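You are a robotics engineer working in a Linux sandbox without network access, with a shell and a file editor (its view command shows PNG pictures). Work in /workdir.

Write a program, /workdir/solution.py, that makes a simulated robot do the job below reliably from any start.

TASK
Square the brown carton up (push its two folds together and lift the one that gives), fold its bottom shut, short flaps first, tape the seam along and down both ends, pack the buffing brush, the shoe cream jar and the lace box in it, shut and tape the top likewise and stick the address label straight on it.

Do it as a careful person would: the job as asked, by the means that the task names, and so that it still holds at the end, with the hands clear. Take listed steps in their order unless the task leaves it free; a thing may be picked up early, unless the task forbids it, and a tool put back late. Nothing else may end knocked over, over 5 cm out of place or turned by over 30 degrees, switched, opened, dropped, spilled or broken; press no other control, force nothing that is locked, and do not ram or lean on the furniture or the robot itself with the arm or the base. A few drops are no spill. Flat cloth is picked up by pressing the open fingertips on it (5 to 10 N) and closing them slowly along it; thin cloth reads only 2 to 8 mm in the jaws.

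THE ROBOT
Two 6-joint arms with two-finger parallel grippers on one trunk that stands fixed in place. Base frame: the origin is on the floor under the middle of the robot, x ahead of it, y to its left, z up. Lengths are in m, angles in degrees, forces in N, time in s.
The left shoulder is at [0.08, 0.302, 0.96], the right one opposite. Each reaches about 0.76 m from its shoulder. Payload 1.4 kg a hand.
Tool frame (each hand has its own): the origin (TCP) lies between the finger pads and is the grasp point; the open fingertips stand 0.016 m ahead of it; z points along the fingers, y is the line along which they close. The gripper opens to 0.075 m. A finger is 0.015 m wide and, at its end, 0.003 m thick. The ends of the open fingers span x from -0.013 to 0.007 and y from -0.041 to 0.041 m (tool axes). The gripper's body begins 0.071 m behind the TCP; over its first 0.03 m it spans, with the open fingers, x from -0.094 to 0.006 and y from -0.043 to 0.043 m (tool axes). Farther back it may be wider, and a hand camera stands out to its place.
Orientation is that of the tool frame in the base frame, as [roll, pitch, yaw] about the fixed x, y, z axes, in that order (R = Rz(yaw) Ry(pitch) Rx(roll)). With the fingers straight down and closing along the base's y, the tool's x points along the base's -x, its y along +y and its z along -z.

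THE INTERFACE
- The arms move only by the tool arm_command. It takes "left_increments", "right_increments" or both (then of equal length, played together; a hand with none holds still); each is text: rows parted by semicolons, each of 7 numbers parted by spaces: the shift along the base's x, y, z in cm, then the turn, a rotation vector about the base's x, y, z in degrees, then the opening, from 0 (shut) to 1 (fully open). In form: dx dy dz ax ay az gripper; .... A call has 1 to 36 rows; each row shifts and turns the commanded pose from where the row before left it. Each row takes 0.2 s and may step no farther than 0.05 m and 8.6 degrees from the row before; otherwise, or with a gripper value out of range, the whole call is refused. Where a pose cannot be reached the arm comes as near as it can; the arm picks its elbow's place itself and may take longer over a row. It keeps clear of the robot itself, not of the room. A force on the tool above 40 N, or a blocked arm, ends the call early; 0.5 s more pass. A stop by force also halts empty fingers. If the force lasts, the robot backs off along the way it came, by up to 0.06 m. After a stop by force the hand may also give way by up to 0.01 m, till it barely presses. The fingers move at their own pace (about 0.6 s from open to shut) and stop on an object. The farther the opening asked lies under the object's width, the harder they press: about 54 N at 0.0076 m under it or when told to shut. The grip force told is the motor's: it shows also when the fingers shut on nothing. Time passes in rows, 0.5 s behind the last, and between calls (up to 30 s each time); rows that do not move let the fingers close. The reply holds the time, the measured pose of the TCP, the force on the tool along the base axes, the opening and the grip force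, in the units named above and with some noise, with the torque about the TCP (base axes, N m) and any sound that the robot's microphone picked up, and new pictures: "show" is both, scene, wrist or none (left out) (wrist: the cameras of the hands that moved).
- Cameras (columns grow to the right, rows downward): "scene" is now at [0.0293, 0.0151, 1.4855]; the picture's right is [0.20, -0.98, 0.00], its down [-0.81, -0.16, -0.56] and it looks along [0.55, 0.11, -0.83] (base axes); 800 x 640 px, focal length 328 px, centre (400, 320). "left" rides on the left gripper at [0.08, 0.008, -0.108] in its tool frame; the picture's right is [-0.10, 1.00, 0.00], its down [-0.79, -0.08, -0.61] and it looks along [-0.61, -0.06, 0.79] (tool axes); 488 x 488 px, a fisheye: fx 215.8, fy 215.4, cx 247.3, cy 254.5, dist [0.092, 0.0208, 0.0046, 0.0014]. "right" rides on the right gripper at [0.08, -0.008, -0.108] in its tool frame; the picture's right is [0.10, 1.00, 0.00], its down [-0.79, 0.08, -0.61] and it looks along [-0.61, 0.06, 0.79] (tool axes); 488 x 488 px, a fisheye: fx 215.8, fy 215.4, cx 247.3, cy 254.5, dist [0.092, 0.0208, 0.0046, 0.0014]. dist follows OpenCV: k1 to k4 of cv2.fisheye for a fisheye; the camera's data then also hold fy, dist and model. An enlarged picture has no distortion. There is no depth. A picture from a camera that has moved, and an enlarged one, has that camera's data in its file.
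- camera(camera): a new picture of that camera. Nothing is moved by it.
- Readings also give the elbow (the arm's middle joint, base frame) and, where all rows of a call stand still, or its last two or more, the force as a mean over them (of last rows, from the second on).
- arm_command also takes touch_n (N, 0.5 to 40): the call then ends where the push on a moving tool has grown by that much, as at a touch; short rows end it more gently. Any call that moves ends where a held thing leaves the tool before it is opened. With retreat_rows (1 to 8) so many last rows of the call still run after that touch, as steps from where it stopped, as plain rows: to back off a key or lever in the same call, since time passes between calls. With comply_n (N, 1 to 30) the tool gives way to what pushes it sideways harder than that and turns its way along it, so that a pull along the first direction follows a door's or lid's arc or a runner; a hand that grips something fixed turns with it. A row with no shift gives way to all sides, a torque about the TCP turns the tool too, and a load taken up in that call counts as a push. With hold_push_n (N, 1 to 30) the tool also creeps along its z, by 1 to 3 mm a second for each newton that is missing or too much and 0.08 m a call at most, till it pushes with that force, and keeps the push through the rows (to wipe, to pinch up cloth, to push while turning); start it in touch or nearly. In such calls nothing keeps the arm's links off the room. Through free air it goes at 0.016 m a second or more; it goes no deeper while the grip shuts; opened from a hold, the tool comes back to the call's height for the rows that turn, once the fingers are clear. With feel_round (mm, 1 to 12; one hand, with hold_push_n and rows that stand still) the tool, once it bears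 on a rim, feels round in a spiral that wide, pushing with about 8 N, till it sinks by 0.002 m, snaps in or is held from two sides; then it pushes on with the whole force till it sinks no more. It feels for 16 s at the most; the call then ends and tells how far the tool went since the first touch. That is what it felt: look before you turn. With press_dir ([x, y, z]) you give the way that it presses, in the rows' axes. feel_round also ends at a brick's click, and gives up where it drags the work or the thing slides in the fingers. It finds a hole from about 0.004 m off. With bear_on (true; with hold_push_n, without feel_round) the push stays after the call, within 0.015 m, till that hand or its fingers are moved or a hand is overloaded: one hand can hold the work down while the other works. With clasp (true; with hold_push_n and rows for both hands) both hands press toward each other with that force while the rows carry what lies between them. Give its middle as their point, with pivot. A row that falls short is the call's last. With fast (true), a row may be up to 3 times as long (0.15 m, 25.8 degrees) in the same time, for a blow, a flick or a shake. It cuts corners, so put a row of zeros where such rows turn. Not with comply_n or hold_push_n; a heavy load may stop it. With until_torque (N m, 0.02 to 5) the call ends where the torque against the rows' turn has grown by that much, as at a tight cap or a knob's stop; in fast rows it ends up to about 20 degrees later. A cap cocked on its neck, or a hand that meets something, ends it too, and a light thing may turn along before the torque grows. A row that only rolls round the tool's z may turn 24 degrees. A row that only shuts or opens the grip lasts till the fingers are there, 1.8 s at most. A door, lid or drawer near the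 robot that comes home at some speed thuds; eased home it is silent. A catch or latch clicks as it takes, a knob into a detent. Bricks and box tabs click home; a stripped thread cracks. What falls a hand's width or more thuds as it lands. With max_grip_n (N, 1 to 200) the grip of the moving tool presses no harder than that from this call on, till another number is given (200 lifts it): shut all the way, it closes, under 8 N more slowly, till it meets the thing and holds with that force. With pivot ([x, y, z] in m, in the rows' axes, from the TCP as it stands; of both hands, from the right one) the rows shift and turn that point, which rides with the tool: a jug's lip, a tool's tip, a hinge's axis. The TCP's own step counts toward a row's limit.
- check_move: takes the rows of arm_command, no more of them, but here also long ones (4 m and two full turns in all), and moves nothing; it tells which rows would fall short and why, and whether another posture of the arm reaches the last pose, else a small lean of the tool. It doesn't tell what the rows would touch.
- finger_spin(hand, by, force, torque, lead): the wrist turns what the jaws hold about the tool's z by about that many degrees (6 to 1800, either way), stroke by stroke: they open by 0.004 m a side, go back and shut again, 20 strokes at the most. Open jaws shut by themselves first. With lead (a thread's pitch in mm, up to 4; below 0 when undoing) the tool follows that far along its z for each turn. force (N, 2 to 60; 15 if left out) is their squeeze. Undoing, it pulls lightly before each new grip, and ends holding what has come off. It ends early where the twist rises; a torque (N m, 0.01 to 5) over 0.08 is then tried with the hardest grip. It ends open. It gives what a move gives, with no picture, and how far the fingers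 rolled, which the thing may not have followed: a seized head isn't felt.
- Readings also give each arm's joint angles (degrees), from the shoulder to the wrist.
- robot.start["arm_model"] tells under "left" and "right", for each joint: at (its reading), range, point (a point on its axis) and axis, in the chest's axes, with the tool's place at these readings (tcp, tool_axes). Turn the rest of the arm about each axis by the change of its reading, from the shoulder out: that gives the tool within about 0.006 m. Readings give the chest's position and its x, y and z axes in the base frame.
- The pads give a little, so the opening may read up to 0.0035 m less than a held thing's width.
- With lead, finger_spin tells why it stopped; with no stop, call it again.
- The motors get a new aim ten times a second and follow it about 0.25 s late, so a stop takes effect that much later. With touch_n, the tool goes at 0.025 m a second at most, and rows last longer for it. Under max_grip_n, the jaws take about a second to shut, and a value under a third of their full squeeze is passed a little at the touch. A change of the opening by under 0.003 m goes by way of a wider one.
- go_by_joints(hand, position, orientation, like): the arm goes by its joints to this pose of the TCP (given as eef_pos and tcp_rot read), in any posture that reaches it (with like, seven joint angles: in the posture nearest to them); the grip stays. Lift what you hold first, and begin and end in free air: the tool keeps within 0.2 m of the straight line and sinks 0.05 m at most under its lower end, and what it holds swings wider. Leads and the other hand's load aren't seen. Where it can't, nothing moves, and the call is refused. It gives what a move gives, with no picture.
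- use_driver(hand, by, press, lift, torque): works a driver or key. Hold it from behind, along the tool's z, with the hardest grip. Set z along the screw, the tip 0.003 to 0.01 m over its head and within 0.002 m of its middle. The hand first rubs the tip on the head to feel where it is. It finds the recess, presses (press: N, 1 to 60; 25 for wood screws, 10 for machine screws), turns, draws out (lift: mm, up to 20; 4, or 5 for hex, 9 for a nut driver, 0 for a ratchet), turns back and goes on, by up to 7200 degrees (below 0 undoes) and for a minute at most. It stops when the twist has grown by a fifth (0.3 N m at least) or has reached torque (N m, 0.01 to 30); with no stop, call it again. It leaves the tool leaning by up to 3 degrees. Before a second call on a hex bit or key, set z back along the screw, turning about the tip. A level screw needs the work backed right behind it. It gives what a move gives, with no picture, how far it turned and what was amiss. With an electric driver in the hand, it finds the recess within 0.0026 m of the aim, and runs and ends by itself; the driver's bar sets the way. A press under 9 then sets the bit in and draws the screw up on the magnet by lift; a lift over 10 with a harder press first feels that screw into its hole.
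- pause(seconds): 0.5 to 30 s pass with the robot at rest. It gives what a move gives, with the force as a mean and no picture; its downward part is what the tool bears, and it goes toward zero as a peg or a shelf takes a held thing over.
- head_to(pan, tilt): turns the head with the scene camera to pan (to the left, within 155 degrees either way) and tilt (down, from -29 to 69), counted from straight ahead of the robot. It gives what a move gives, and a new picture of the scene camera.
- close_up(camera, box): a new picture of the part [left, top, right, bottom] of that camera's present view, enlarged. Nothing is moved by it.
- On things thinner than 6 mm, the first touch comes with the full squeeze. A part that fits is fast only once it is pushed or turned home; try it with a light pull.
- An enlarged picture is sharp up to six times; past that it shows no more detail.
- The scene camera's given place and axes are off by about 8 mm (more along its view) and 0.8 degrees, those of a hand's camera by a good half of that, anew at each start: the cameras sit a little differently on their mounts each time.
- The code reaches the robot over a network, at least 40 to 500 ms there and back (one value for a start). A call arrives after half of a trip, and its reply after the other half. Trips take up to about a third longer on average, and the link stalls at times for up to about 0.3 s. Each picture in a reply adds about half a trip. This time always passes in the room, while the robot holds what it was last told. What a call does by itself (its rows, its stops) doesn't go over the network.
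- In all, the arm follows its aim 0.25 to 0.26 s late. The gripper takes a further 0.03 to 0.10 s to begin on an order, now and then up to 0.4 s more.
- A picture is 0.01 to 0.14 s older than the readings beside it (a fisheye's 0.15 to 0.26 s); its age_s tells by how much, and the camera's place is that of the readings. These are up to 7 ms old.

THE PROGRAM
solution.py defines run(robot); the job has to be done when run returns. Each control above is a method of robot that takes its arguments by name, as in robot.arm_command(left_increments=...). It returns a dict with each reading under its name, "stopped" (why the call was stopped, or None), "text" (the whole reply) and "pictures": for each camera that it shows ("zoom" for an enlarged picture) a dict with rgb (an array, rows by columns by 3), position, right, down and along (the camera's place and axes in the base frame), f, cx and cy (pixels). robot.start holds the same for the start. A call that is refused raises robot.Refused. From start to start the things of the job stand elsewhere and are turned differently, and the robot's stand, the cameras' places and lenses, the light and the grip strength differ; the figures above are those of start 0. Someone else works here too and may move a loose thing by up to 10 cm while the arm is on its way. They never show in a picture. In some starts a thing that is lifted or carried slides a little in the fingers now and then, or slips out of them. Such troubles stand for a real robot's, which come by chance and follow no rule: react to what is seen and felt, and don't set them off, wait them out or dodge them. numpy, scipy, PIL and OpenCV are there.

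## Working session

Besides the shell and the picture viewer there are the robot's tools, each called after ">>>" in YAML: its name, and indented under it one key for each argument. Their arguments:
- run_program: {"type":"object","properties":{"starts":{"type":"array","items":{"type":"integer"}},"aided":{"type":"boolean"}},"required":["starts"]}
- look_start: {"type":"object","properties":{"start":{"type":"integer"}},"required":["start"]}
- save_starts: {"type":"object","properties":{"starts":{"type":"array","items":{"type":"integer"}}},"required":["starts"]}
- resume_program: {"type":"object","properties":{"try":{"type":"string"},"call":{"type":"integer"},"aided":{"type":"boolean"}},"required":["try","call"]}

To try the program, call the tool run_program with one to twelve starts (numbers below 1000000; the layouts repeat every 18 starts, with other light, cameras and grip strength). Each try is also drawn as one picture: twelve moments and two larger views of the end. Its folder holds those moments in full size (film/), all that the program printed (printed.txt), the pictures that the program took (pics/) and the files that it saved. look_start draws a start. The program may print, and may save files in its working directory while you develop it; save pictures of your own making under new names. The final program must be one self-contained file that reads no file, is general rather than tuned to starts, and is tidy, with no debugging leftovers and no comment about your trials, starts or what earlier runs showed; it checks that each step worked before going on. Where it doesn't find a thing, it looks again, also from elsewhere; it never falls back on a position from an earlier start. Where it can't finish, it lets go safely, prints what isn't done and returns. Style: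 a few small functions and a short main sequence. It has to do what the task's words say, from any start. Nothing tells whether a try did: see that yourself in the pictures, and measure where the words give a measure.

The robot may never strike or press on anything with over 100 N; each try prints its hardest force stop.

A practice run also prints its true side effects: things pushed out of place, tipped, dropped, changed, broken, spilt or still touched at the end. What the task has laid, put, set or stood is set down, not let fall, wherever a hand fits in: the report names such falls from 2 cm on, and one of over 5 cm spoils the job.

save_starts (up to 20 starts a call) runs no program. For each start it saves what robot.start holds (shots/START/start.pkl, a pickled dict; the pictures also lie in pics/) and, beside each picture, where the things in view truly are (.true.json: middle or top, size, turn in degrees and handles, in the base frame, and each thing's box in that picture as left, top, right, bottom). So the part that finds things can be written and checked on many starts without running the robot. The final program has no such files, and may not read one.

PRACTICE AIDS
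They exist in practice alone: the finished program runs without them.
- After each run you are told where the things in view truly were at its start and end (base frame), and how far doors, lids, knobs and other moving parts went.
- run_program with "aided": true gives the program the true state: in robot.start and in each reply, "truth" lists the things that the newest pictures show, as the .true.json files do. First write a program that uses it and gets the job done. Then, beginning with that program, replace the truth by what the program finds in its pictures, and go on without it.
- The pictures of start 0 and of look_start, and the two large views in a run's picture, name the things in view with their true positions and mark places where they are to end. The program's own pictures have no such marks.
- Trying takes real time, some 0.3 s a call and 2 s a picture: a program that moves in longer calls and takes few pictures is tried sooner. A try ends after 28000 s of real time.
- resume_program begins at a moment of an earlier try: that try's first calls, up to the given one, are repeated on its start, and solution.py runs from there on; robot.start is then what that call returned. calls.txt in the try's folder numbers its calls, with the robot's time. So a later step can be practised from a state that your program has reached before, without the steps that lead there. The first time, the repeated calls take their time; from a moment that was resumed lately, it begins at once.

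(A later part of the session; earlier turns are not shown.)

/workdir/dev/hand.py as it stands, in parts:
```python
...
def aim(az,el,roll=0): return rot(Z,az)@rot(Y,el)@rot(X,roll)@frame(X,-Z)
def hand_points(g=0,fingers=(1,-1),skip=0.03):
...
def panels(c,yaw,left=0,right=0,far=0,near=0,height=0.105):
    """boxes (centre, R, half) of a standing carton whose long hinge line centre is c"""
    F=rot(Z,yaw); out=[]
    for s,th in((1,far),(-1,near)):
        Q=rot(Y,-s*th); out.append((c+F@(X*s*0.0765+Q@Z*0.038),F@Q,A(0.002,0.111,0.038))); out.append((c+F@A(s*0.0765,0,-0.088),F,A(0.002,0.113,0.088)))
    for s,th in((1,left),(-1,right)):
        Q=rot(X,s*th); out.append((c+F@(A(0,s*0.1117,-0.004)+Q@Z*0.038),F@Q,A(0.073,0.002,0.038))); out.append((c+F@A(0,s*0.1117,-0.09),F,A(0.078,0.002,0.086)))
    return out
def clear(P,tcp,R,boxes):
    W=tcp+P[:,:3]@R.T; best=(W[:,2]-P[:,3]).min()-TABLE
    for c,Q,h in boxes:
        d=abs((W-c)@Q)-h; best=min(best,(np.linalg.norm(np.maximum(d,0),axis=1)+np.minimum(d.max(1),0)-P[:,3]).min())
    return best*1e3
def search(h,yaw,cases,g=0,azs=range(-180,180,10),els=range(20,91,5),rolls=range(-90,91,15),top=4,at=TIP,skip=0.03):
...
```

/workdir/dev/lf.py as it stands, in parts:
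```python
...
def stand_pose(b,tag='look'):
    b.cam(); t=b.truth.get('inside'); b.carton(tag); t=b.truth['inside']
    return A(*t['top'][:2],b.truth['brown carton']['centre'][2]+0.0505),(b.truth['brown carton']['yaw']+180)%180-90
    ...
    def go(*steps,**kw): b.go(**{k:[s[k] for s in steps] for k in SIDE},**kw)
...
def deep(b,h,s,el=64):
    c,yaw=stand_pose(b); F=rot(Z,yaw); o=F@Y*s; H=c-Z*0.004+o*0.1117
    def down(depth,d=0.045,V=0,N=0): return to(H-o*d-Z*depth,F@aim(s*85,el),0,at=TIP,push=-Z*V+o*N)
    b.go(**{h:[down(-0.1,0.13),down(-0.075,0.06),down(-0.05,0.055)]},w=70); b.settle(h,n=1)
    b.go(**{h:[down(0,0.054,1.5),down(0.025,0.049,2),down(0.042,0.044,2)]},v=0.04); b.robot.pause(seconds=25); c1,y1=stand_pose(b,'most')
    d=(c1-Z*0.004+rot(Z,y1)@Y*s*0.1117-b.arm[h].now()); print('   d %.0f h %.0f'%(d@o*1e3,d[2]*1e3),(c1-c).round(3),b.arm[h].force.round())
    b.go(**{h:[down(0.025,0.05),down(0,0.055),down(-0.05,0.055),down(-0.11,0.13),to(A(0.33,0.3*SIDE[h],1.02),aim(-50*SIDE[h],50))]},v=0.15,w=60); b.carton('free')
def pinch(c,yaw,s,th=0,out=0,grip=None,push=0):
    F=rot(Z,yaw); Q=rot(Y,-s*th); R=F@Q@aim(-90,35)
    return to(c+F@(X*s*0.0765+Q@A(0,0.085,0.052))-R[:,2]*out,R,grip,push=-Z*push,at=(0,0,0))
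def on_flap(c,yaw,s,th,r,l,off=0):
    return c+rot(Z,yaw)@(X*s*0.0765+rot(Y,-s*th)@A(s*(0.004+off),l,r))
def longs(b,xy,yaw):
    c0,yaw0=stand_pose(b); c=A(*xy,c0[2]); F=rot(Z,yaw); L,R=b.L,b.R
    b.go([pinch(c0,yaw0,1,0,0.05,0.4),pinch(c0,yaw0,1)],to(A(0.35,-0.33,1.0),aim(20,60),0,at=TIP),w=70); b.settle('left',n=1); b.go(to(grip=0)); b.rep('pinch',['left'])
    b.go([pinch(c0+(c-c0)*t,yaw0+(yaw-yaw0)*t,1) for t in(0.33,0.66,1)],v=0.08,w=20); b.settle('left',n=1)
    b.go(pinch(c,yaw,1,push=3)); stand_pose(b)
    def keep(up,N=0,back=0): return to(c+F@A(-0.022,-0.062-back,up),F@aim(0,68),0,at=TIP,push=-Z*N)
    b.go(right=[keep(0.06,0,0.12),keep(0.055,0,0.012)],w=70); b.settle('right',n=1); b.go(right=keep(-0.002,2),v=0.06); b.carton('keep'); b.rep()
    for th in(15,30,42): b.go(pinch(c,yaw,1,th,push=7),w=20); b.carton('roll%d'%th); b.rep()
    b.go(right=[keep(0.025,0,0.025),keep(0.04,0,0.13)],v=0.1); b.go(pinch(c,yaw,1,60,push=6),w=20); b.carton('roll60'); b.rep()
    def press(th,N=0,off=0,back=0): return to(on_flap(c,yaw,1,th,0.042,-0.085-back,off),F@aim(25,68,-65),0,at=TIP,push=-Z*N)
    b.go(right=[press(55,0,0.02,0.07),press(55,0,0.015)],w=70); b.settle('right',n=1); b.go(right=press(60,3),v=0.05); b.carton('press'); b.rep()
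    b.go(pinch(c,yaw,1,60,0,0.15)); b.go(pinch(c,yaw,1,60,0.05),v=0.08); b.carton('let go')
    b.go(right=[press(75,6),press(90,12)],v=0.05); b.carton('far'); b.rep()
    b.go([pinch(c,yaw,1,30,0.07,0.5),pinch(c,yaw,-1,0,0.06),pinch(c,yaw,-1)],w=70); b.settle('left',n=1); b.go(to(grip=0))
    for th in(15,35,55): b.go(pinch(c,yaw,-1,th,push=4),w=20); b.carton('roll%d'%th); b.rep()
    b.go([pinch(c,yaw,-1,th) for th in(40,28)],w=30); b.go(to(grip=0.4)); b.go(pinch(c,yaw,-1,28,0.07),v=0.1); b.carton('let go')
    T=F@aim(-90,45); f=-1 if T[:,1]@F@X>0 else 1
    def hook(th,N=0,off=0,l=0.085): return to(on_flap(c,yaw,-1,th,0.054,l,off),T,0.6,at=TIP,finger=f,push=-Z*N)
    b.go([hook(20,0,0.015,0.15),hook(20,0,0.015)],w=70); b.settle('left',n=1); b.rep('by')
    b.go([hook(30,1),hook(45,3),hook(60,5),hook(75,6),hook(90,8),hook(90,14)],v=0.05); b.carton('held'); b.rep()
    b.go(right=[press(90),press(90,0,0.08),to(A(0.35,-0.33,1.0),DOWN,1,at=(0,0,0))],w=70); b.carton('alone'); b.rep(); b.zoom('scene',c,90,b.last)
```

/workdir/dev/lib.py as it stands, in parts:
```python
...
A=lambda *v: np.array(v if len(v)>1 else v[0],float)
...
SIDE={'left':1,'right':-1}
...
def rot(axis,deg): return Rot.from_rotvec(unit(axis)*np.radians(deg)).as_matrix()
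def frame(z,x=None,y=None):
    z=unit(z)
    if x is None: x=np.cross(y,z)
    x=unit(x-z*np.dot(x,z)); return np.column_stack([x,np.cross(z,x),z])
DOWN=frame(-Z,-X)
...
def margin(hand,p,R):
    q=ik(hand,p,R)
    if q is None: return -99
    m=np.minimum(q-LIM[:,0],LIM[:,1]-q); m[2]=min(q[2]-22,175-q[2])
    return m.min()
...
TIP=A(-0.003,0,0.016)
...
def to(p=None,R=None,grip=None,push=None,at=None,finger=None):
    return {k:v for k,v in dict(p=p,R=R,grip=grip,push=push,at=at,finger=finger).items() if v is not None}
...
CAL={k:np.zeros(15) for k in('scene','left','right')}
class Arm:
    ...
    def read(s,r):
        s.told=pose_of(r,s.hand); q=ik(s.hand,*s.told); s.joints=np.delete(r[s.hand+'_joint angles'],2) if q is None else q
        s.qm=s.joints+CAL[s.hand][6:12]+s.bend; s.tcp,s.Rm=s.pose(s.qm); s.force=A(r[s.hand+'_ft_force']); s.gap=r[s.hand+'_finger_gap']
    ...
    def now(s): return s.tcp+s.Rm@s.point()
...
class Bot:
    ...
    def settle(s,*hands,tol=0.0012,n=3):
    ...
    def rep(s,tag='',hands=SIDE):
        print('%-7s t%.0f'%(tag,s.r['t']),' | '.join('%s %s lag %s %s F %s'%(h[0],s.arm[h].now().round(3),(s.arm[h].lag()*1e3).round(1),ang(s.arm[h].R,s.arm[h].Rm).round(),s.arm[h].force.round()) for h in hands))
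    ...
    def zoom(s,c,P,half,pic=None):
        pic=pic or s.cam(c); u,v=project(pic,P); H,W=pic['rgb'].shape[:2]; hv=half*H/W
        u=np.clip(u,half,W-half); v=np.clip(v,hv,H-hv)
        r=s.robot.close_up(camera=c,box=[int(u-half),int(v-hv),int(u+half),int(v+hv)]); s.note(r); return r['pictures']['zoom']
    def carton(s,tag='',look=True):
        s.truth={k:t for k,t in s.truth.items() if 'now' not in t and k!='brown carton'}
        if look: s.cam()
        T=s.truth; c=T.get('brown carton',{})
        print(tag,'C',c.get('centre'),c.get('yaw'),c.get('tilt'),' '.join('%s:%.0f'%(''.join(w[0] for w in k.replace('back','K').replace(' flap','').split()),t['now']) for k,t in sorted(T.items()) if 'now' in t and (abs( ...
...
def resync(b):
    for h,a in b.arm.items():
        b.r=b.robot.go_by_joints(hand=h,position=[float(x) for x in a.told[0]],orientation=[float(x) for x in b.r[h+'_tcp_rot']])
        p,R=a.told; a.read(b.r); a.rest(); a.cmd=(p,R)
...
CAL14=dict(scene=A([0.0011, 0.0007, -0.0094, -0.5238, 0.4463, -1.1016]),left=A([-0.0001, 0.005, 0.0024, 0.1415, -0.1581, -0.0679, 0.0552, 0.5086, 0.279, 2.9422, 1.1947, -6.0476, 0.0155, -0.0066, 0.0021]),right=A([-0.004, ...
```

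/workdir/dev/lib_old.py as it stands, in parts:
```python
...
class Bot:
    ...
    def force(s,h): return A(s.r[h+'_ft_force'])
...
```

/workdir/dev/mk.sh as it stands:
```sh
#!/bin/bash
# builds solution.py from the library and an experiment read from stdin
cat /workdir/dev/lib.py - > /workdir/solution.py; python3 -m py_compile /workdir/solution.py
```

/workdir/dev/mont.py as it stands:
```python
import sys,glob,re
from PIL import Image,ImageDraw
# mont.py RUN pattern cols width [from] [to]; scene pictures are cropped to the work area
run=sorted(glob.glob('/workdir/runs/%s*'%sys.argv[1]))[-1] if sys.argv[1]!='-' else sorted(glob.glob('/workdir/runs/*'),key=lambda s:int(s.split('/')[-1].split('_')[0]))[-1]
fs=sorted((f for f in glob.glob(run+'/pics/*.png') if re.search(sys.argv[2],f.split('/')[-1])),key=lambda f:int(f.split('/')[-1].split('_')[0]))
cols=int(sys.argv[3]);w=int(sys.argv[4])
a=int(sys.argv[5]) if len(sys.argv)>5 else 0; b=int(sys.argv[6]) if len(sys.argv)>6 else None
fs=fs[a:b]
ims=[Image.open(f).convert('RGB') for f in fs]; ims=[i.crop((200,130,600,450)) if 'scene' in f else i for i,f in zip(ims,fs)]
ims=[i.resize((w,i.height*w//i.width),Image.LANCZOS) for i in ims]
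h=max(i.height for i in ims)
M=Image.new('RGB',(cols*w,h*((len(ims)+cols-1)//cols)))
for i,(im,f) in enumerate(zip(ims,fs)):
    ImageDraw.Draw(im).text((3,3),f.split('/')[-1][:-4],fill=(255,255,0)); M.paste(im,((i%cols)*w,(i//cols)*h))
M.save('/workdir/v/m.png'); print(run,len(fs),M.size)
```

View /workdir/v/m.png

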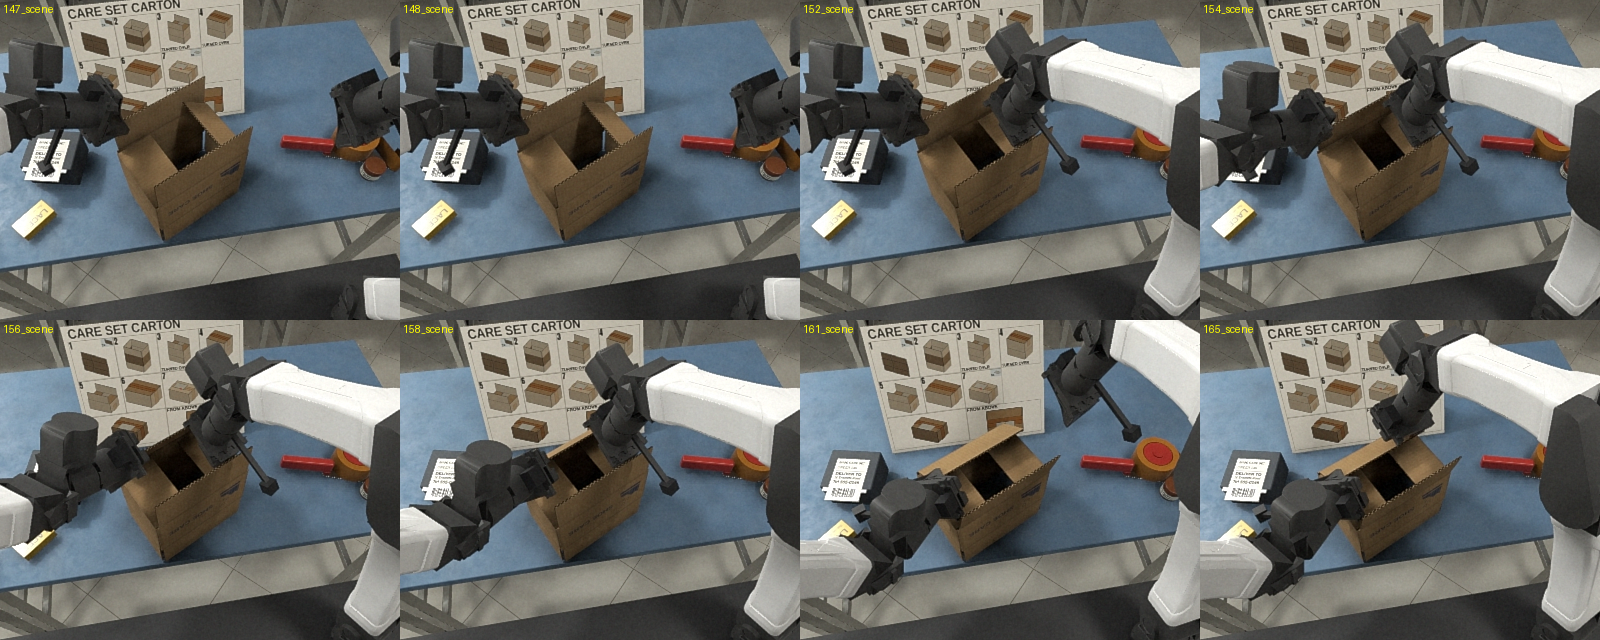

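```bash
cd /workdir; cat > /tmp/s.py <<'E'
exec(open('/workdir/dev/hand.py').read())
P=hand_points(0.004,skip=0.065)
for z in (0.9165,0.8435):
  for xy,yaw in(((0.42,-0.06),27),):
    c=A(*xy,z); F=rot(Z,yaw); print(xy,yaw,z)
    for el in(5,10,15,20,25,35):
        out=[]
        for s,th,o in((1,0,0),(1,0,0.05),(1,30,0),(1,62,0),(1,62,0.05),(-1,0,0.05),(-1,0,0),(-1,45,0)):
            Q=rot(Y,-s*th); R=F@Q@aim(-90,el); p=c+F@(X*s*0.0765+Q@A(0,0.093,0.052))-R[:,2]*o
            bx=panels(c,yaw,90,90,th if s>0 else 90,0 if s>0 else th); bx=[x for i,x in enumerate(bx) if i!=(0 if s>0 else 2)]
            out.append('%4d/%3d'%(margin('left',p,R),clear(P,p,R,bx)))
        c0=A(0.41,-0.03,z); F0=rot(Z,-5); R=F0@aim(-90,el); p=c0+F0@A(0.0765,0.093,0.052)
        print(el,*out,'yaw-5:',round(margin('left',p,R)),round(margin('left',p-R[:,2]*0.05,R)))
E
python3 /tmp/s.py
```

```text
(0.42, -0.06) 27 0.9165
5   35/ 57   31/ 95   26/ 42    6/ 28    2/ 75   10/ 95   18/ 57   19/ 33 yaw-5: 5 3
10   41/ 61   35/100   29/ 45   12/ 21    9/ 66   15/100   22/ 61   27/ 35 yaw-5: 10 8
15   45/ 64   39/104   32/ 48   17/ 12   10/ 57   20/104   26/ 64   31/ 37 yaw-5: 15 13
20   48/ 68   42/109   34/ 50   22/  3   11/ 47   26/109   31/ 68   36/ 38 yaw-5: 19 18
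25   50/ 71   46/113   38/ 52   23/  0   13/ 38   32/113   36/ 71   36/ 38 yaw-5: 25 16
35   56/ 78   53/121   45/ 50   28/ -1   19/ 18   45/121   46/ 78   33/ 39 yaw-5: 26 11
(0.42, -0.06) 27 0.8435
5   16/ 57   14/ 69    4/ 42  -15/ 28  -26/ 75   -2/ 69    2/ 57   -3/ 33 yaw-5: 5 3
10   29/ 61   29/ 84   14/ 45  -10/ 21  -21/ 66    6/ 84   16/ 61    8/ 35 yaw-5: 10 8
15   39/ 64   32/ 99   24/ 48   -5/ 12  -15/ 57   10/ 99   19/ 64   20/ 37 yaw-5: 15 13
20   42/ 68   36/109   28/ 50    0/  3   -8/ 47   15/109   22/ 68   32/ 38 yaw-5: 19 18
25   46/ 71   41/113   31/ 52    5/  0    0/ 38   20/113   26/ 71   36/ 38 yaw-5: 25 23
35   55/ 78   52/121   37/ 50   17/ -1   15/ 18   32/121   36/ 78   33/ 39 yaw-5: 35 28
```

```bash
cd /workdir; python3 - <<'E'
s=open('dev/lf.py').read()
s=s.replace("F@Q@aim(-90,35)","F@Q@aim(-90,32)").replace("A(0,0.085,0.052)","A(0,0.088,0.052)")
s=s[:s.index('def longs')]+'''def longs(b,xy,yaw):
    c0,yaw0=stand_pose(b); c=A(*xy,c0[2]); F=rot(Z,yaw); L,R=b.L,b.R
    b.go([pinch(c0,yaw0,-1,0,0.06,0.4),pinch(c0,yaw0,-1)],to(A(0.35,-0.33,1.0),aim(20,60),0,at=TIP),w=70); b.settle('left',n=1); b.go(to(grip=0)); b.rep('pinch',['left'])
    b.go([pinch(c0+(c-c0)*t,yaw0+(yaw-yaw0)*t,-1) for t in(0.33,0.66,1)],v=0.08,w=20); b.settle('left',n=1)
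    b.go(pinch(c,yaw,-1,push=3)); stand_pose(b)
    for th in(15,30,46): b.go(pinch(c,yaw,-1,th,push=7),w=20); b.carton('roll%d'%th); b.rep('',['left'])
    def press(th,N=0,off=0,back=0): return to(on_flap(c,yaw,-1,th,0.052,-0.07-back,off),F@aim(0,58),0,at=TIP,push=-Z*N)
    b.go(right=[press(46,0,0.03,0.1),press(46,0,0.015)],w=70); b.settle('right',n=1); b.go(pinch(c,yaw,-1,46),press(48,2),v=0.05); b.carton('press'); b.rep()
    b.go(pinch(c,yaw,-1,46,0,0.25)); b.go(pinch(c,yaw,-1,46,0.05),v=0.08); b.carton('let go')
    b.go(right=[press(60,3),press(75,5),press(90,7),press(90,12)],v=0.05); b.carton('near'); b.rep()
    b.go([pinch(c,yaw,-1,20,0.08,0.5),pinch(c,yaw,1,0,0.06),pinch(c,yaw,1)],w=70); b.settle('left',n=1); b.go(to(grip=0))
    for th in(15,30,45): b.go(pinch(c,yaw,1,th,push=4),w=20); b.carton('roll%d'%th); b.rep()
    b.go(pinch(c,yaw,1,24),w=30); b.go(to(grip=0.4)); b.go(pinch(c,yaw,1,24,0.07),v=0.1); b.carton('let go')
    T=F@aim(-90,45); f=1 if T[:,1]@F@X>0 else -1
    def hook(th,N=0,off=0,l=0.08): return to(on_flap(c,yaw,1,th,0.054,l,off),T,0.6,at=TIP,finger=f,push=-Z*N)
    b.go([hook(20,0,0.015,0.15),hook(20,0,0.015)],w=70); b.settle('left',n=1); b.rep('by')
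    b.go([hook(30,1),hook(45,3),hook(60,5),hook(75,6),hook(90,8),hook(90,14)],v=0.05); b.carton('held'); b.rep()
    b.go(right=[press(90),press(90,0,0.08),to(A(0.35,-0.33,1.0),DOWN,1,at=(0,0,0))],w=70); b.carton('alone'); b.rep(); b.zoom('scene',c,90,b.last)
'''
open('dev/lf.py','w').write(s)
E
(cat dev/lf.py; cat <<'E'
def run(robot):
    CAL.update(CAL14); b=Bot(robot); resync(b)
    b.go(to(A(0.33,0.3,1.0),aim(-50,50),0,at=TIP),to(A(0.33,-0.3,1.0),aim(50,50),0,at=TIP)); deep(b,'right',1); deep(b,'left',-1); longs(b,(0.43,-0.06),27)
E
) | dev/mk.sh
```

```text
(no output)
```

>>> resume_program:
  try: "045_start14"
  call: 96
  aided: true

```text
start 14: the program ran to its end; ended at 300 s after 68 calls; force stops 0; side effects: care carton left bottom is still touched; care carton right bottom is still touched; picture: runs/048_start14/film.png
truly, at the start (base frame, m): buffing brush middle [0.392, 0.166, 0.757], turned -3.0 degrees; brown carton inside top [0.372, -0.023, 0.818], turned -85.0 degrees; shoe cream jar middle [0.402, -0.534, 0.76], turned -166.0 degrees; lace box middle [0.396, 0.291, 0.752], turned 132.0 degrees; address label middle [0.518, 0.237, 0.815], turned -98.0 degrees; brown carton back bottom flap middle [0.341, -0.176, 0.751], turned to 0.0 degrees (shut 90.0, open 0.0); brown carton front bottom flap middle [0.328, -0.027, 0.742], turned to 0.0 degrees (shut 90.0, open 0.0); brown carton left bottom flap middle [0.329, 0.009, 0.748], turned to 0.0 degrees (shut 90.0, open 0.0); brown carton back wall middle [0.429, -0.169, 0.751], turned to 178.0 degrees (shut 90.0, open 0.0); brown carton left wall middle [0.413, 0.016, 0.748], turned to 2.0 degrees (shut 90.0, open 0.0); brown carton back top flap middle [0.518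, -0.161, 0.751], turned to 0.0 degrees (shut 90.0, open 0.0); brown carton front top flap middle [0.505, -0.012, 0.742], turned to 0.0 degrees (shut 90.0, open 0.0); brown carton left top flap middle [0.498, 0.023, 0.748], turned to 0.0 degrees (shut 90.0, open 0.0); label feeder middle [0.543, 0.233, 0.777], turned -98.0 degrees; red tape gun middle [0.556, -0.381, 0.769], turned 8.0 degrees; leaflet middle [0.736, -0.05, 0.873], turned -89.0 degrees
truly, at the end (base frame, m): brown carton middle [0.311, 0.005, 0.866], turned -40.0 degrees; buffing brush middle [0.359, 0.426, 0.757], turned -6.0 degrees; brown carton inside top [0.361, 0.064, 0.911], turned -40.0 degrees; shoe cream jar middle [0.401, -0.534, 0.76], turned -166.0 degrees; lace box middle [0.396, 0.291, 0.752], turned 132.0 degrees; address label middle [0.516, 0.245, 0.815], turned -102.0 degrees; brown carton left bottom flap middle [0.302, 0.112, 0.893], turned to 122.1 degrees (shut 90.0, open 0.0); brown carton left wall middle [0.278, 0.134, 0.866], turned to 87.3 degrees (shut 90.0, open 0.0); brown carton back wall middle [0.416, 0.118, 0.866], turned to 92.7 degrees (shut 90.0, open 0.0); brown carton front top flap middle [0.312, 0.006, 0.778], turned to 1.2 degrees (shut 90.0, open 0.0); brown carton front bottom flap middle [0.313, 0.008, 0.955], turned to 5.5 degrees (shut 90.0, open 0.0); brown carton left top flap middle [0.278, 0.134, 0.782], turned to -0.8 degrees (shut 90.0, open 0.0); brown carton right bottom flap middle [0.421, 0.014, 0.922], turned to 76.2 degrees (shut 90.0, open 0.0); brown carton back bottom flap middle [0.416, 0.118, 0.955], turned to -0.3 degrees (shut 90.0, open 0.0); brown carton right wall middle [0.449, -0.011, 0.866], turned to 87.3 degrees (shut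 90.0, open 0.0); brown carton right top flap middle [0.449, -0.011, 0.782], turned to -0.0 degrees (shut 90.0, open 0.0)
truly, parts that move: brown carton back bottom flap turns from 90 (shut) to 0 (open) degrees: 0 at the start, -0.3 to 0 on the way, -0.3 at the end; brown carton front bottom flap turns from 90 (shut) to 0 (open) degrees: 0 at the start, -0.1 to 22.9 on the way, 5.5 at the end; brown carton left bottom flap turns from 90 (shut) to 0 (open) degrees: 0 at the start, 0 to 133 on the way, 122.1 at the end; brown carton back wall turns from 90 (shut) to 0 (open) degrees: 178 at the start, 90.7 to 178 on the way, 92.7 at the end; brown carton left wall turns from 90 (shut) to 0 (open) degrees: 2 at the start, 2 to 89.3 on the way, 87.3 at the end; brown carton back top flap turns from 90 (shut) to 0 (open) degrees: 0 at the start, -0.6 to 12.6 on the way, -0.6 at the end; brown carton front top flap turns from 90 (shut) to 0 (open) degrees: 0 at the start, 0 to 3.8 on the way, 1.2 at the end; brown carton left top flap turns from 90 (shut) to 0 (open) degrees: 0 at the start, -13.8 to 0.9 on the way, -0.8 at the end
.  8.]
roll30 C [0.396, -0.087, 0.879] -58.0 95 Kt:13 Kw:91 fb:15 lb:81 lw:89 rb:76 rw:89
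        t256 l [ 0.367 -0.001  0.973] lag [-21.9  -3.  -11.8] [-1.  8. -2.] F [-4.  3. 11.]
roll46 C [0.426, -0.094, 0.902] -56.0 102 Kt:12 Kw:91 fb:16 lb:82 lt:-14 lw:89 rb:77 rw:89
        t259 l [0.399 0.003 0.984] lag [-43.8  -2.2 -30.9] [ 0. 16. -5.] F [-3.  4. 16.]
press C [0.401, -0.106, 0.906] -61.0 102 Kw:91 fb:23 lb:85 lw:89 rb:80 rw:89
        t264 l [ 0.387 -0.003  0.982] lag [-32.    3.5 -29.6] [ 3. 12. -2.] F [-2.  3.  7.] | r [ 0.422 -0.143  0.948] lag [4.1 2.1 6.5] [ 1. -2.  0.] F [ 1. -0.  1.]
   >> t268 ['stopped in row 3 (left hand): the held thing left the tool; the commanded pose is now the measured one']
let go C [0.393, -0.074, 0.885] -69.0 97 Kt:1 Kw:92 fb:9 lb:82 lw:88 rb:76 rw:88
near C [0.411, -0.07, 0.866] -61.0 90 Kw:91 fb:11 lb:82 lw:89 rb:76 rw:89
        t271 l [0.38  0.012 0.975] lag [-1.3 -0.4  2.3] [-0. -0. -1.] F [-1.  1. -0.] | r [ 0.42  -0.143  0.901] lag [19.6  9.6 19.6] [ 3. -5. -0.] F [-0. -0.  9.]
roll15 C [0.41, -0.071, 0.866] -59.0 90 Kw:91 fb:13 lb:82 lw:89 rb:76 rw:89
        t278 l [0.431 0.056 0.936] lag [15.2 -8.9 30.4] [-3. -6. -1.] F [ 3.  0. -1.] | r [ 0.42  -0.142  0.899] lag [20.1  9.  21.2] [ 3. -5. -0.] F [-0. -1.  8.]
roll30 C [0.41, -0.071, 0.866] -59.0 90 Kw:91 fb:13 lb:82 lw:89 rb:76 rw:89
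        t281 l [0.423 0.05  0.935] lag [12.3 -8.4 26.2] [-3. -5. -1.] F [ 3. -1.  2.] | r [ 0.42  -0.142  0.899] lag [20.1  9.  21.3] [ 3. -5. -0.] F [-0. -1.  8.]
roll45 C [0.407, -0.074, 0.866] -57.0 90 Kw:91 fb:14 lb:82 lw:89 rb:76 rw:89
        t283 l [0.432 0.049 0.95 ] lag [ -6.6 -12.4   2.9] [ 1. -1. -4.] F [5. 2. 7.] | r [ 0.419 -0.144  0.899] lag [20.6 10.3 21.5] [ 3. -5.  0.] F [-1. -1. 10.]
let go C [0.407, -0.074, 0.866] -57.0 90 Kw:91 fb:14 lb:82 lw:89 rb:76 rw:89
by      t292 l [0.462 0.045 0.973] lag [-0.9  0.2  1. ] [-0. -0. -0.] F [-1.  1. -0.] | r [ 0.42  -0.143  0.899] lag [20.2 10.  21.7] [ 3. -5.  0.] F [-1. -2.  7.]
held C [0.402, -0.078, 0.866] -55.0 90 Kw:92 fb:17 ft:4 lb:119 lw:88 rb:76 rw:88
        t295 l [0.429 0.036 0.914] lag [-15.  -14.5   6.6] [-1. -1. -5.] F [ 6.  4. 14.] | r [ 0.417 -0.144  0.898] lag [22.8 10.8 22.7] [ 3. -5.  0.] F [-1. -2.  9.]
alone C [0.311, 0.005, 0.866] -40.0 90 Kw:93 fb:6 ft:1 lb:122 lw:87 rb:76 rw:87
        t299 l [0.362 0.062 0.847] lag [ 51.7 -40.3  73.8] [-10. -15.  -3.] F [0. 1. 3.] | r [ 0.352 -0.332  1.001] lag [-1.9  2.  -0.5] [ 0. -0. -0.] F [-2. -0. -1.]
```

```bash
cd /workdir; head -14 runs/048_start14/printed.txt; python3 dev/mont.py 048 scene 3 500 2 8
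```

```text
look C [0.335, -0.029, 0.866] -95.0 90 Kw:92 lb:54 lw:88 rb:55 rw:88
most C [0.339, -0.013, 0.866] -96.0 90 Kt:1 Kw:92 lb:133 lw:88 rb:56 rw:88
   d 60 h 45 [0.003 0.014 0.   ] [3. 1. 4.]
free C [0.339, -0.004, 0.866] -96.0 90 Kw:93 lb:80 lw:87 rb:55 rw:87
look C [0.339, -0.004, 0.866] -96.0 90 Kw:93 lb:80 lw:87 rb:55 rw:87
most C [0.336, -0.019, 0.866] -96.0 90 Kw:93 lb:80 lw:87 rb:126 rw:87
   d 59 h 40 [-0.003 -0.014  0.   ] [-0. -0.  4.]
free C [0.335, -0.021, 0.866] -96.0 90 Kw:92 lb:80 lw:88 rb:76 rw:88
look C [0.335, -0.021, 0.866] -96.0 90 Kw:92 lb:80 lw:88 rb:76 rw:88
pinch   t247 l [0.344 0.066 0.966] lag [0.9 0.2 2.8] [-0. -1. -0.] F [-0.  1.  1.]
look C [0.36, -0.094, 0.866] -62.0 90 Kw:92 lb:80 lw:88 rb:76 rw:88
roll15 C [0.359, -0.096, 0.867] -64.0 90 Kw:91 fb:13 lb:80 lw:89 rb:76 rw:89
        t254 l [ 0.334 -0.012  0.966] lag [0.3 2.2 0.8] [-0.  1.  1.] F [-3.  1.  8.]
roll30 C [0.396, -0.087, 0.879] -58.0 95 Kt:13 Kw:91 fb:15 lb:81 lw:89 rb:76 rw:89
/workdir/runs/048_start14 6 (1500, 800)
```

View /workdir/v/m.png

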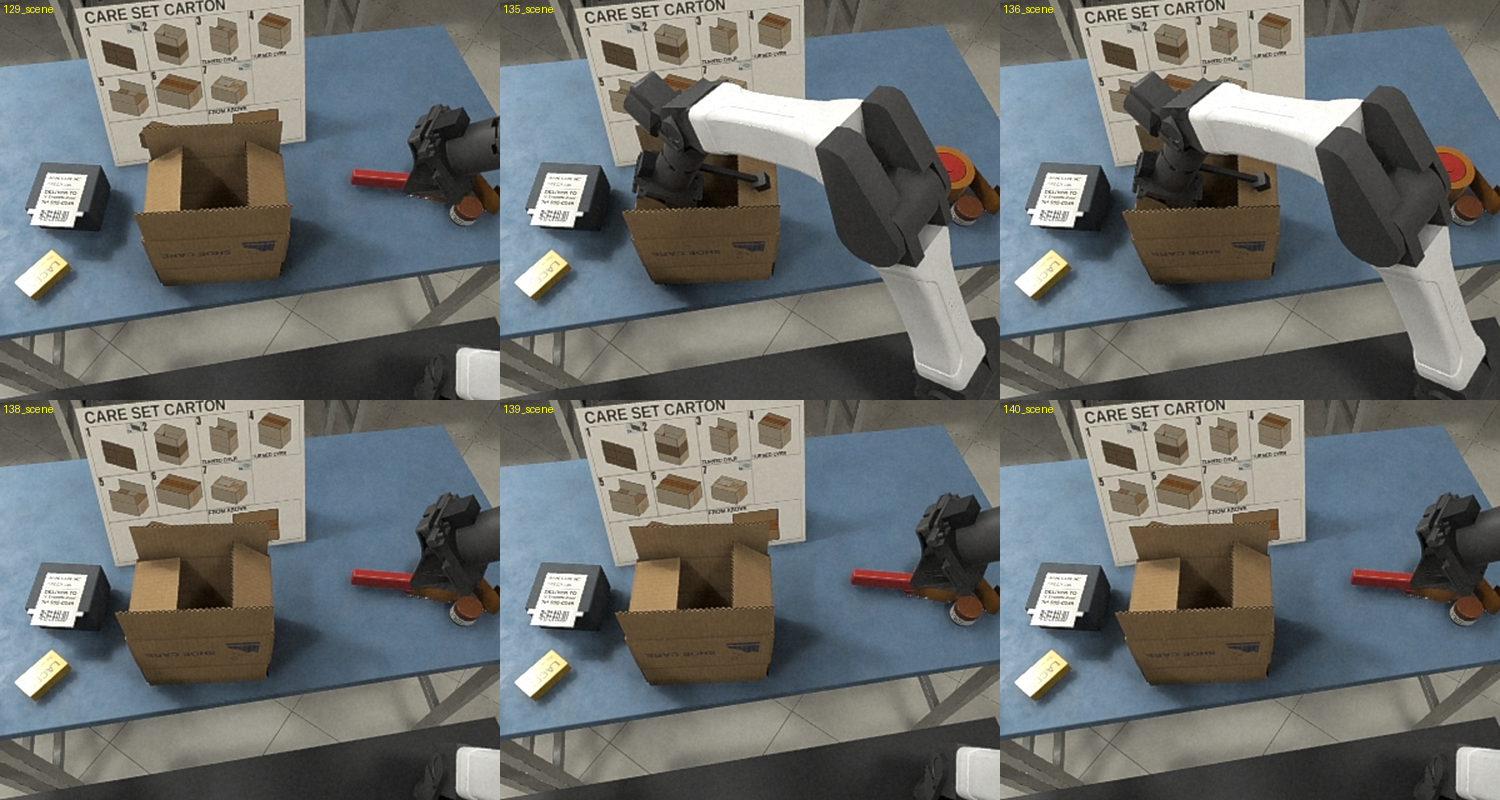

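```bash
cd /workdir; cat > /tmp/s.py <<'E'
exec(open('/workdir/dev/hand.py').read())
P=hand_points(0.004,skip=0.02); Po=hand_points(0.03,skip=0.0)
for z in (0.9165,0.8435):
    for el,l in((35,0.075),(40,0.075),(45,0.07),(50,0.07)):
        out=[]
        for h,xy,yaw,s,th,o,sh in(('right',(0.41,-0.03),-5,-1,0,0,0),('right',(0.41,-0.03),8,-1,0,0.05,0),('left',(0.41,-0.03),-8,-1,0,0.05,0),('left',(0.43,-0.06),27,-1,45,0,84),('left',(0.43,-0.06),27,-1,22,0.06,84),('left',(0.43,-0.06),27,1,0,0.06,84),('left',(0.43,-0.06),27,1,45,0,84),('left',(0.43,-0.06),27,1,22,0.06,84)):
            c=A(*xy,z); F=rot(Z,yaw); k=SIDE[h]
            Q=rot(Y,-s*th); R=F@Q@aim(-90*k,el); p=c+F@(X*s*0.0765+Q@A(0,l*k,0.058))-R[:,2]*o
            bx=panels(c,yaw,sh,sh,th if s>0 else 0,90 if s>0 else th); bx=[x for i,x in enumerate(bx) if i!=(0 if s>0 else 2)]
            out.append('%4d/%3d'%(margin(h,p,R),clear(Po if o else P,p,R,bx)))
        print(z,el,*out)
    c=A(0.43,-0.06,z); yaw=27
    def on_flap(c,yaw,s,th,r,l,off=0): return c+rot(Z,yaw)@(X*s*0.0765+rot(Y,-s*th)@A(s*(0.004+off),l,r))
    print(' press',search('right',yaw,[(on_flap(c,yaw,-1,20,0.052,-0.07,0.02),panels(c,yaw,84,84,0,20)),(on_flap(c,yaw,-1,20,0.052,-0.07),panels(c,yaw,84,84,0,20)),(on_flap(c,yaw,-1,90,0.045,-0.07),panels(c,yaw,90,90,50,90))],azs=range(-20,61,10),skip=0.04))
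E
python3 /tmp/s.py
```

```text
0.9165 35   39/  2   12/  2   28/  2   33/ 10   48/ 67   53/ 78   42/ 28   51/ 67
0.9165 40   44/  4   13/  4   26/  4   33/ 10   49/ 70   55/ 81   46/ 28   57/ 70
0.9165 45   46/ 11   14/ 11   24/ 11   33/ 10   49/ 72   47/ 85   51/ 28   64/ 72
0.9165 50   41/ 14   13/ 14   21/ 14   33/ 10   40/ 74   39/ 87   56/ 29   59/ 74
 press [(np.float64(28.1), 50, 28, 0, 55, 0), (np.float64(26.5), 50, 27, 0, 55, 15), (np.float64(26.5), 50, 27, 0, 55, -15), (np.float64(26.5), 50, 27, -10, 55, 15)]
0.8435 35   39/  2   25/  2   34/  2   33/ 10   45/ 67   53/ 78   36/ 28   40/ 67
0.8435 40   43/  4   29/  4   39/  4   33/ 10   49/ 70   57/ 81   39/ 28   45/ 70
0.8435 45   47/ 11   30/ 11   40/ 11   33/ 10   51/ 72   60/ 85   44/ 28   51/ 72
0.8435 50   50/ 14   30/ 14   38/ 14   33/ 10   52/ 74   55/ 87   48/ 29   58/ 74
 press [(np.float64(28.1), 48, 28, 0, 55, 0), (np.float64(26.5), 48, 27, 10, 55, -15), (np.float64(26.5), 48, 27, 0, 55, 15), (np.float64(26.5), 48, 27, 0, 55, -15)]
```

```bash
cd /workdir; cat > dev/lf.py <<'E'
def aim(az,el,roll=0): return rot(Z,az)@rot(Y,el)@rot(X,roll)@frame(X,-Z)
def stand_pose(b,tag='look'):
    b.carton(tag); t=b.truth['inside']
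    return A(*t['top'][:2],b.truth['brown carton']['centre'][2]+0.0505),(b.truth['brown carton']['yaw']+180)%180-90
def pinch(c,yaw,s,th=0,out=0,grip=None,push=0,k=1):
    F=rot(Z,yaw); Q=rot(Y,-s*th); R=F@Q@aim(-90*k,47)
    return to(c+F@(X*s*0.0765+Q@A(0,0.068*k,0.058))-R[:,2]*out,R,grip,push=-Z*push if np.isscalar(push) else push,at=(0,0,0))
def on_flap(c,yaw,s,th,r,l,off=0):
    return c+rot(Z,yaw)@(X*s*0.0765+rot(Y,-s*th)@A(s*(0.004+off),l,r))
def short(b,h,force=5):
    c,yaw=stand_pose(b); F=rot(Z,yaw); s=SIDE[h]; o=F@Y*s; H=c-Z*0.004+o*0.1117; g='right' if s>0 else 'left'
    def step(th,N=0,V=0,off=0,r=0.052):
        t=np.radians(th); e=np.cos(t)*Z-o*np.sin(t); n=o*np.cos(t)+Z*np.sin(t)
        return {h:to(H+e*r+n*(0.005+off),F@aim(-s*90,np.interp(th,(0,60,120),(35,55,72))),0,at=TIP,push=-n*N-Z*V),g:pinch(c,yaw,-1,push=o*N*np.cos(t)-Z*2,k=-s)}
    def go(*steps,**kw): b.go(**{k:[s[k] for s in steps] for k in SIDE},**kw)
    b.go(**{h:[step(0,off=0.04)[h],step(0,off=0.012)[h]],g:[pinch(c,yaw,-1,0,0.06,0.45,k=-s),pinch(c,yaw,-1,k=-s)]},w=70); b.settle('left','right',n=1); b.go(**{g:to(grip=0)}); b.rep('by')
    go(step(0),step(5,force),step(15,force),step(30,3),step(45,2),step(60,2),step(75,2),step(90,2),step(105,2),step(120,2),step(132,2,r=0.055),step(141,3,r=0.057),v=0.05)
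    b.robot.pause(seconds=25); c1,y1=stand_pose(b,'most')
    d=(c1-Z*0.004+rot(Z,y1)@Y*s*0.1117-b.arm[h].now()); print('   d %.0f h %.0f'%(d@o*1e3,d[2]*1e3),(c1-c).round(3),b.arm[h].force.round())
    go(*[step(t) for t in(130,110,90,60)],step(40,off=0.04),v=0.12); b.go(**{g:to(grip=0.45,push=0)}); 
    if h=='left': b.go(**{g:pinch(c,yaw,-1,0,0.06,k=-s)})
    b.carton('free')
def longs(b,xy,yaw):
    c0,yaw0=stand_pose(b); c=A(*xy,c0[2]); F=rot(Z,yaw); L,R=b.L,b.R
    b.go(pinch(c0,yaw0,-1),to(A(0.35,-0.33,1.0),aim(20,60),0,at=TIP),w=70); b.settle('left',n=1); b.go(to(grip=0)); b.rep('pinch',['left'])
    b.go([pinch(c0+(c-c0)*t,yaw0+(yaw-yaw0)*t,-1) for t in(0.33,0.66,1)],v=0.08,w=20); b.settle('left',n=1)
    b.go(pinch(c,yaw,-1,push=3)); stand_pose(b)
    for th in(15,30,42): b.go(pinch(c,yaw,-1,th,push=7),w=20); b.carton('roll%d'%th)
    b.go(pinch(c,yaw,-1,21),w=30); b.go(to(grip=0.4)); b.go(pinch(c,yaw,-1,21,0.06),v=0.1); b.carton('let go')
    def press(th,N=0,off=0,back=0): return to(on_flap(c,yaw,-1,th,0.052,-0.07-back,off),F@aim(0,55),0,at=TIP,push=-Z*N)
    b.go([pinch(c,yaw,1,0,0.06),pinch(c,yaw,1)],[press(15,0,0.04,0.08),press(15,0,0.012)],w=70); b.settle('left','right',n=1); b.go(to(grip=0))
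    b.go(right=[press(30,0.5),press(45,1),press(60,3),press(75,5),press(90,7),press(90,12)],v=0.05); b.carton('near'); b.rep()
    for th in(15,30,42): b.go(pinch(c,yaw,1,th,push=4),w=20); b.carton('roll%d'%th)
    b.go(pinch(c,yaw,1,21),w=30); b.go(to(grip=0.4)); b.go(pinch(c,yaw,1,21,0.06),v=0.1); b.carton('let go')
    T=F@aim(-90,45); f=1 if T[:,1]@F@X>0 else -1
    def hook(th,N=0,off=0,l=0.08): return to(on_flap(c,yaw,1,th,0.054,l,off),T,0.6,at=TIP,finger=f,push=-Z*N)
    b.go([hook(15,0,0.012,0.15),hook(15,0,0.012)],w=70); b.settle('left',n=1); b.rep('by')
    b.go([hook(30,1),hook(45,3),hook(60,5),hook(75,6),hook(90,8),hook(90,14)],v=0.05); b.carton('held'); b.rep()
    b.go(right=[press(90),press(90,0,0.08),to(A(0.35,-0.33,1.0),DOWN,1,at=(0,0,0))],w=70); b.carton('alone'); b.rep(); b.zoom('scene',c,90,b.last)
E
(cat dev/lf.py; cat <<'E'
def run(robot):
    CAL.update(CAL14); b=Bot(robot); resync(b)
    short(b,'left'); short(b,'right'); longs(b,(0.43,-0.06),27)
E
) | dev/mk.sh
```

```text
(no output)
```

>>> resume_program:
  try: "032_start14"
  call: 74
  aided: true

```text
start 14: the program ran to its end; ended at 264 s after 63 calls; force stops 0; side effects: care carton left bottom is still touched; care carton front bottom is still touched; picture: runs/049_start14/film.png
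truly, at the start (base frame, m): buffing brush middle [0.392, 0.166, 0.757], turned -3.0 degrees; brown carton inside top [0.372, -0.023, 0.818], turned -85.0 degrees; shoe cream jar middle [0.402, -0.534, 0.76], turned -166.0 degrees; lace box middle [0.396, 0.291, 0.752], turned 132.0 degrees; address label middle [0.518, 0.237, 0.815], turned -98.0 degrees; brown carton back bottom flap middle [0.341, -0.176, 0.751], turned to 0.0 degrees (shut 90.0, open 0.0); brown carton front bottom flap middle [0.328, -0.027, 0.742], turned to 0.0 degrees (shut 90.0, open 0.0); brown carton left bottom flap middle [0.329, 0.009, 0.748], turned to 0.0 degrees (shut 90.0, open 0.0); brown carton back wall middle [0.429, -0.169, 0.751], turned to 178.0 degrees (shut 90.0, open 0.0); brown carton left wall middle [0.413, 0.016, 0.748], turned to 2.0 degrees (shut 90.0, open 0.0); brown carton back top flap middle [0.518, -0.161, 0.751], turned to 0.0 degrees (shut 90.0, open 0.0); brown carton front top flap middle [0.505, -0.012, 0.742], turned to 0.0 degrees (shut 90.0, open 0.0); brown carton left top flap middle [0.498, 0.023, 0.748], turned to 0.0 degrees (shut 90.0, open 0.0); label feeder middle [0.543, 0.233, 0.777], turned -98.0 degrees; red tape gun middle [0.556, -0.381, 0.769], turned 8.0 degrees; leaflet middle [0.736, -0.05, 0.873], turned -89.0 degrees
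truly, at the end (base frame, m): brown carton middle [0.329, -0.004, 0.871], turned -60.0 degrees; buffing brush middle [0.359, 0.426, 0.757], turned -6.0 degrees; brown carton inside top [0.394, 0.038, 0.915], turned -60.0 degrees; shoe cream jar middle [0.401, -0.534, 0.76], turned -166.0 degrees; lace box middle [0.396, 0.291, 0.752], turned 132.0 degrees; address label middle [0.516, 0.245, 0.815], turned -102.0 degrees; brown carton left wall middle [0.347, 0.116, 0.865], turned to 76.4 degrees (shut 90.0, open 0.0); brown carton left bottom flap middle [0.346, 0.115, 0.95], turned to 7.8 degrees (shut 90.0, open 0.0); brown carton front bottom flap middle [0.326, 0.001, 0.959], turned to -1.5 degrees (shut 90.0, open 0.0); brown carton left top flap middle [0.349, 0.112, 0.78], turned to -1.1 degrees (shut 90.0, open 0.0); brown carton front top flap middle [0.333, -0.007, 0.782], turned to 2.4 degrees (shut 90.0, open 0.0); brown carton back wall middle [0.476, 0.042, 0.873], turned to 103.6 degrees (shut 90.0, open 0.0); brown carton back bottom flap middle [0.474, 0.047, 0.961], turned to -1.4 degrees (shut 90.0, open 0.0); brown carton back top flap middle [0.477, 0.036, 0.784], turned to 2.6 degrees (shut 90.0, open 0.0); brown carton right wall middle [0.459, -0.077, 0.878], turned to 76.4 degrees (shut 90.0, open 0.0); brown carton right bottom flap middle [0.454, -0.065, 0.962], turned to 12.5 degrees (shut 90.0, open 0.0)
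truly, parts that move: brown carton back bottom flap turns from 90 (shut) to 0 (open) degrees: 0 at the start, -4 to 0 on the way, -1.4 at the end; brown carton front bottom flap turns from 90 (shut) to 0 (open) degrees: 0 at the start, -5 to 3.6 on the way, -1.5 at the end; brown carton left bottom flap turns from 90 (shut) to 0 (open) degrees: 0 at the start, -2.1 to 14.7 on the way, 7.8 at the end; brown carton back wall turns from 90 (shut) to 0 (open) degrees: 178 at the start, 74.1 to 178 on the way, 103.6 at the end; brown carton left wall turns from 90 (shut) to 0 (open) degrees: 2 at the start, 2 to 105.9 on the way, 76.4 at the end; brown carton back top flap turns from 90 (shut) to 0 (open) degrees: 0 at the start, 0 to 14.7 on the way, 2.6 at the end; brown carton front top flap turns from 90 (shut) to 0 (open) degrees: 0 at the start, -3.5 to 2.4 on the way, 2.4 at the end; brown carton left top flap turns from 90 (shut) to 0 (open) degrees: 0 at the start, -8.3 to 0.9 on the way, -1.1 at the end
0. -0.  0.] F [-3.  0.  0.]
most C [0.334, -0.032, 0.866] -95.0 90 Kw:140 ft:1 lb:4 lw:40 rw:40
   d 45 h 7 [-0.002  0.006  0.   ] [ 5.  0. 12.]
free C [0.334, -0.032, 0.866] -95.0 90 Kw:110 lb:2 lw:70 rw:70
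look C [0.334, -0.032, 0.866] -95.0 90 Kw:110 lb:2 lw:70 rw:70
by      t173 l [0.34  0.037 0.973] lag [ 0.5 -0.8  1.9] [-0. -0. -0.] F [-4.  0. -1.] | r [ 0.398 -0.166  0.963] lag [ 1.8 -0.6  1.5] [ 0. -0. -0.] F [ 1. -1. -2.]
most C [0.35, -0.011, 0.866] -94.0 91 Kt:11 Kw:76 fb:-5 ft:-3 lb:1 lw:104 rb:27 rw:104
   d 9 h -4 [0.016 0.022 0.   ] [ 1. -7. 20.]
free C [0.342, -0.012, 0.866] -94.0 90 Kw:91 fb:-1 lb:1 lw:89 rb:13 rw:89
look C [0.342, -0.012, 0.866] -94.0 90 Kw:91 fb:-1 lb:1 lw:89 rb:13 rw:89
pinch   t215 l [0.348 0.056 0.976] lag [-0.7 -0.1 -1.2] [ 0.  0. -0.] F [-1. -0.  1.]
look C [0.362, -0.093, 0.866] -63.0 90 Kw:93 lb:1 lw:87 rb:13 rw:87
roll15 C [0.383, -0.084, 0.871] -60.0 92 Kt:11 Kw:95 fb:4 lb:1 lw:85 rb:13 rw:85
roll30 C [0.409, -0.079, 0.883] -58.0 99 Kt:15 Kw:95 fb:4 lb:1 lt:-4 lw:85 rb:14 rw:85
roll42 C [0.421, -0.086, 0.893] -61.0 103 Kt:14 Kw:90 fb:3 lb:1 lt:-8 lw:90 rb:13 rw:90
let go C [0.371, -0.087, 0.866] -67.0 90 Kt:3 Kw:94 fb:1 lb:-2 lt:-1 lw:86 rb:13 rw:86
near C [0.414, -0.07, 0.866] -52.0 90 Kb:-4 Kw:118 lb:4 lt:-1 lw:62 rb:13 rw:62
        t240 l [0.479 0.026 0.988] lag [-12.    9.1 -13.2] [2. 4. 0.] F [-0.  1.  5.] | r [ 0.418 -0.139  0.9  ] lag [22.   5.5 20.5] [ 2. -5.  0.] F [-0. -1.  9.]
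roll15 C [0.403, -0.042, 0.873] -52.0 92 Kb:-2 Kw:112 fb:1 lt:-1 lw:68 rb:13 rw:68
roll30 C [0.372, -0.026, 0.866] -52.0 90 Kb:-2 Kt:4 Kw:109 lb:1 lt:-1 lw:71 rb:12 rw:71
roll42 C [0.37, -0.033, 0.866] -47.0 86 Kb:-2 Kw:108 fb:-2 lb:1 lt:-1 lw:72 rb:12 rw:72
let go C [0.373, -0.027, 0.866] -47.0 90 Kb:-2 Kw:108 fb:-1 lb:1 lt:-1 lw:72 rb:12 rw:72
by      t255 l [0.463 0.048 0.967] lag [ 0.3 -1.6  5.9] [-1. -1. -0.] F [-3.  1. -2.] | r [ 0.388 -0.154  0.87 ] lag [52.  20.2 50.4] [  6. -13.   0.] F [-0. -2.  0.]
held C [0.331, -0.004, 0.87] -59.0 90 Kb:-1 Kw:104 fb:-2 ft:2 lb:7 lt:-1 lw:76 rb:12 rw:76
        t259 l [0.376 0.054 0.868] lag [ 37.9 -32.6  52.6] [ -9. -11.  -2.] F [ 2.  0. 11.] | r [ 0.388 -0.154  0.87 ] lag [52.1 20.3 50.6] [  6. -13.   0.] F [-0. -0.  1.]
alone C [0.33, -0.004, 0.871] -60.0 90 Kb:-1 Kt:3 Kw:104 fb:-2 ft:2 lb:8 lt:-1 lw:76 rb:12 rw:76
        t262 l [0.374 0.055 0.867] lag [ 39.3 -33.7  53.8] [ -9. -11.  -2.] F [ 1.  2. 11.] | r [ 0.351 -0.327  1.004] lag [-0.7 -3.3 -3.8] [0. 0. 0.] F [-2.  0. -2.]
```

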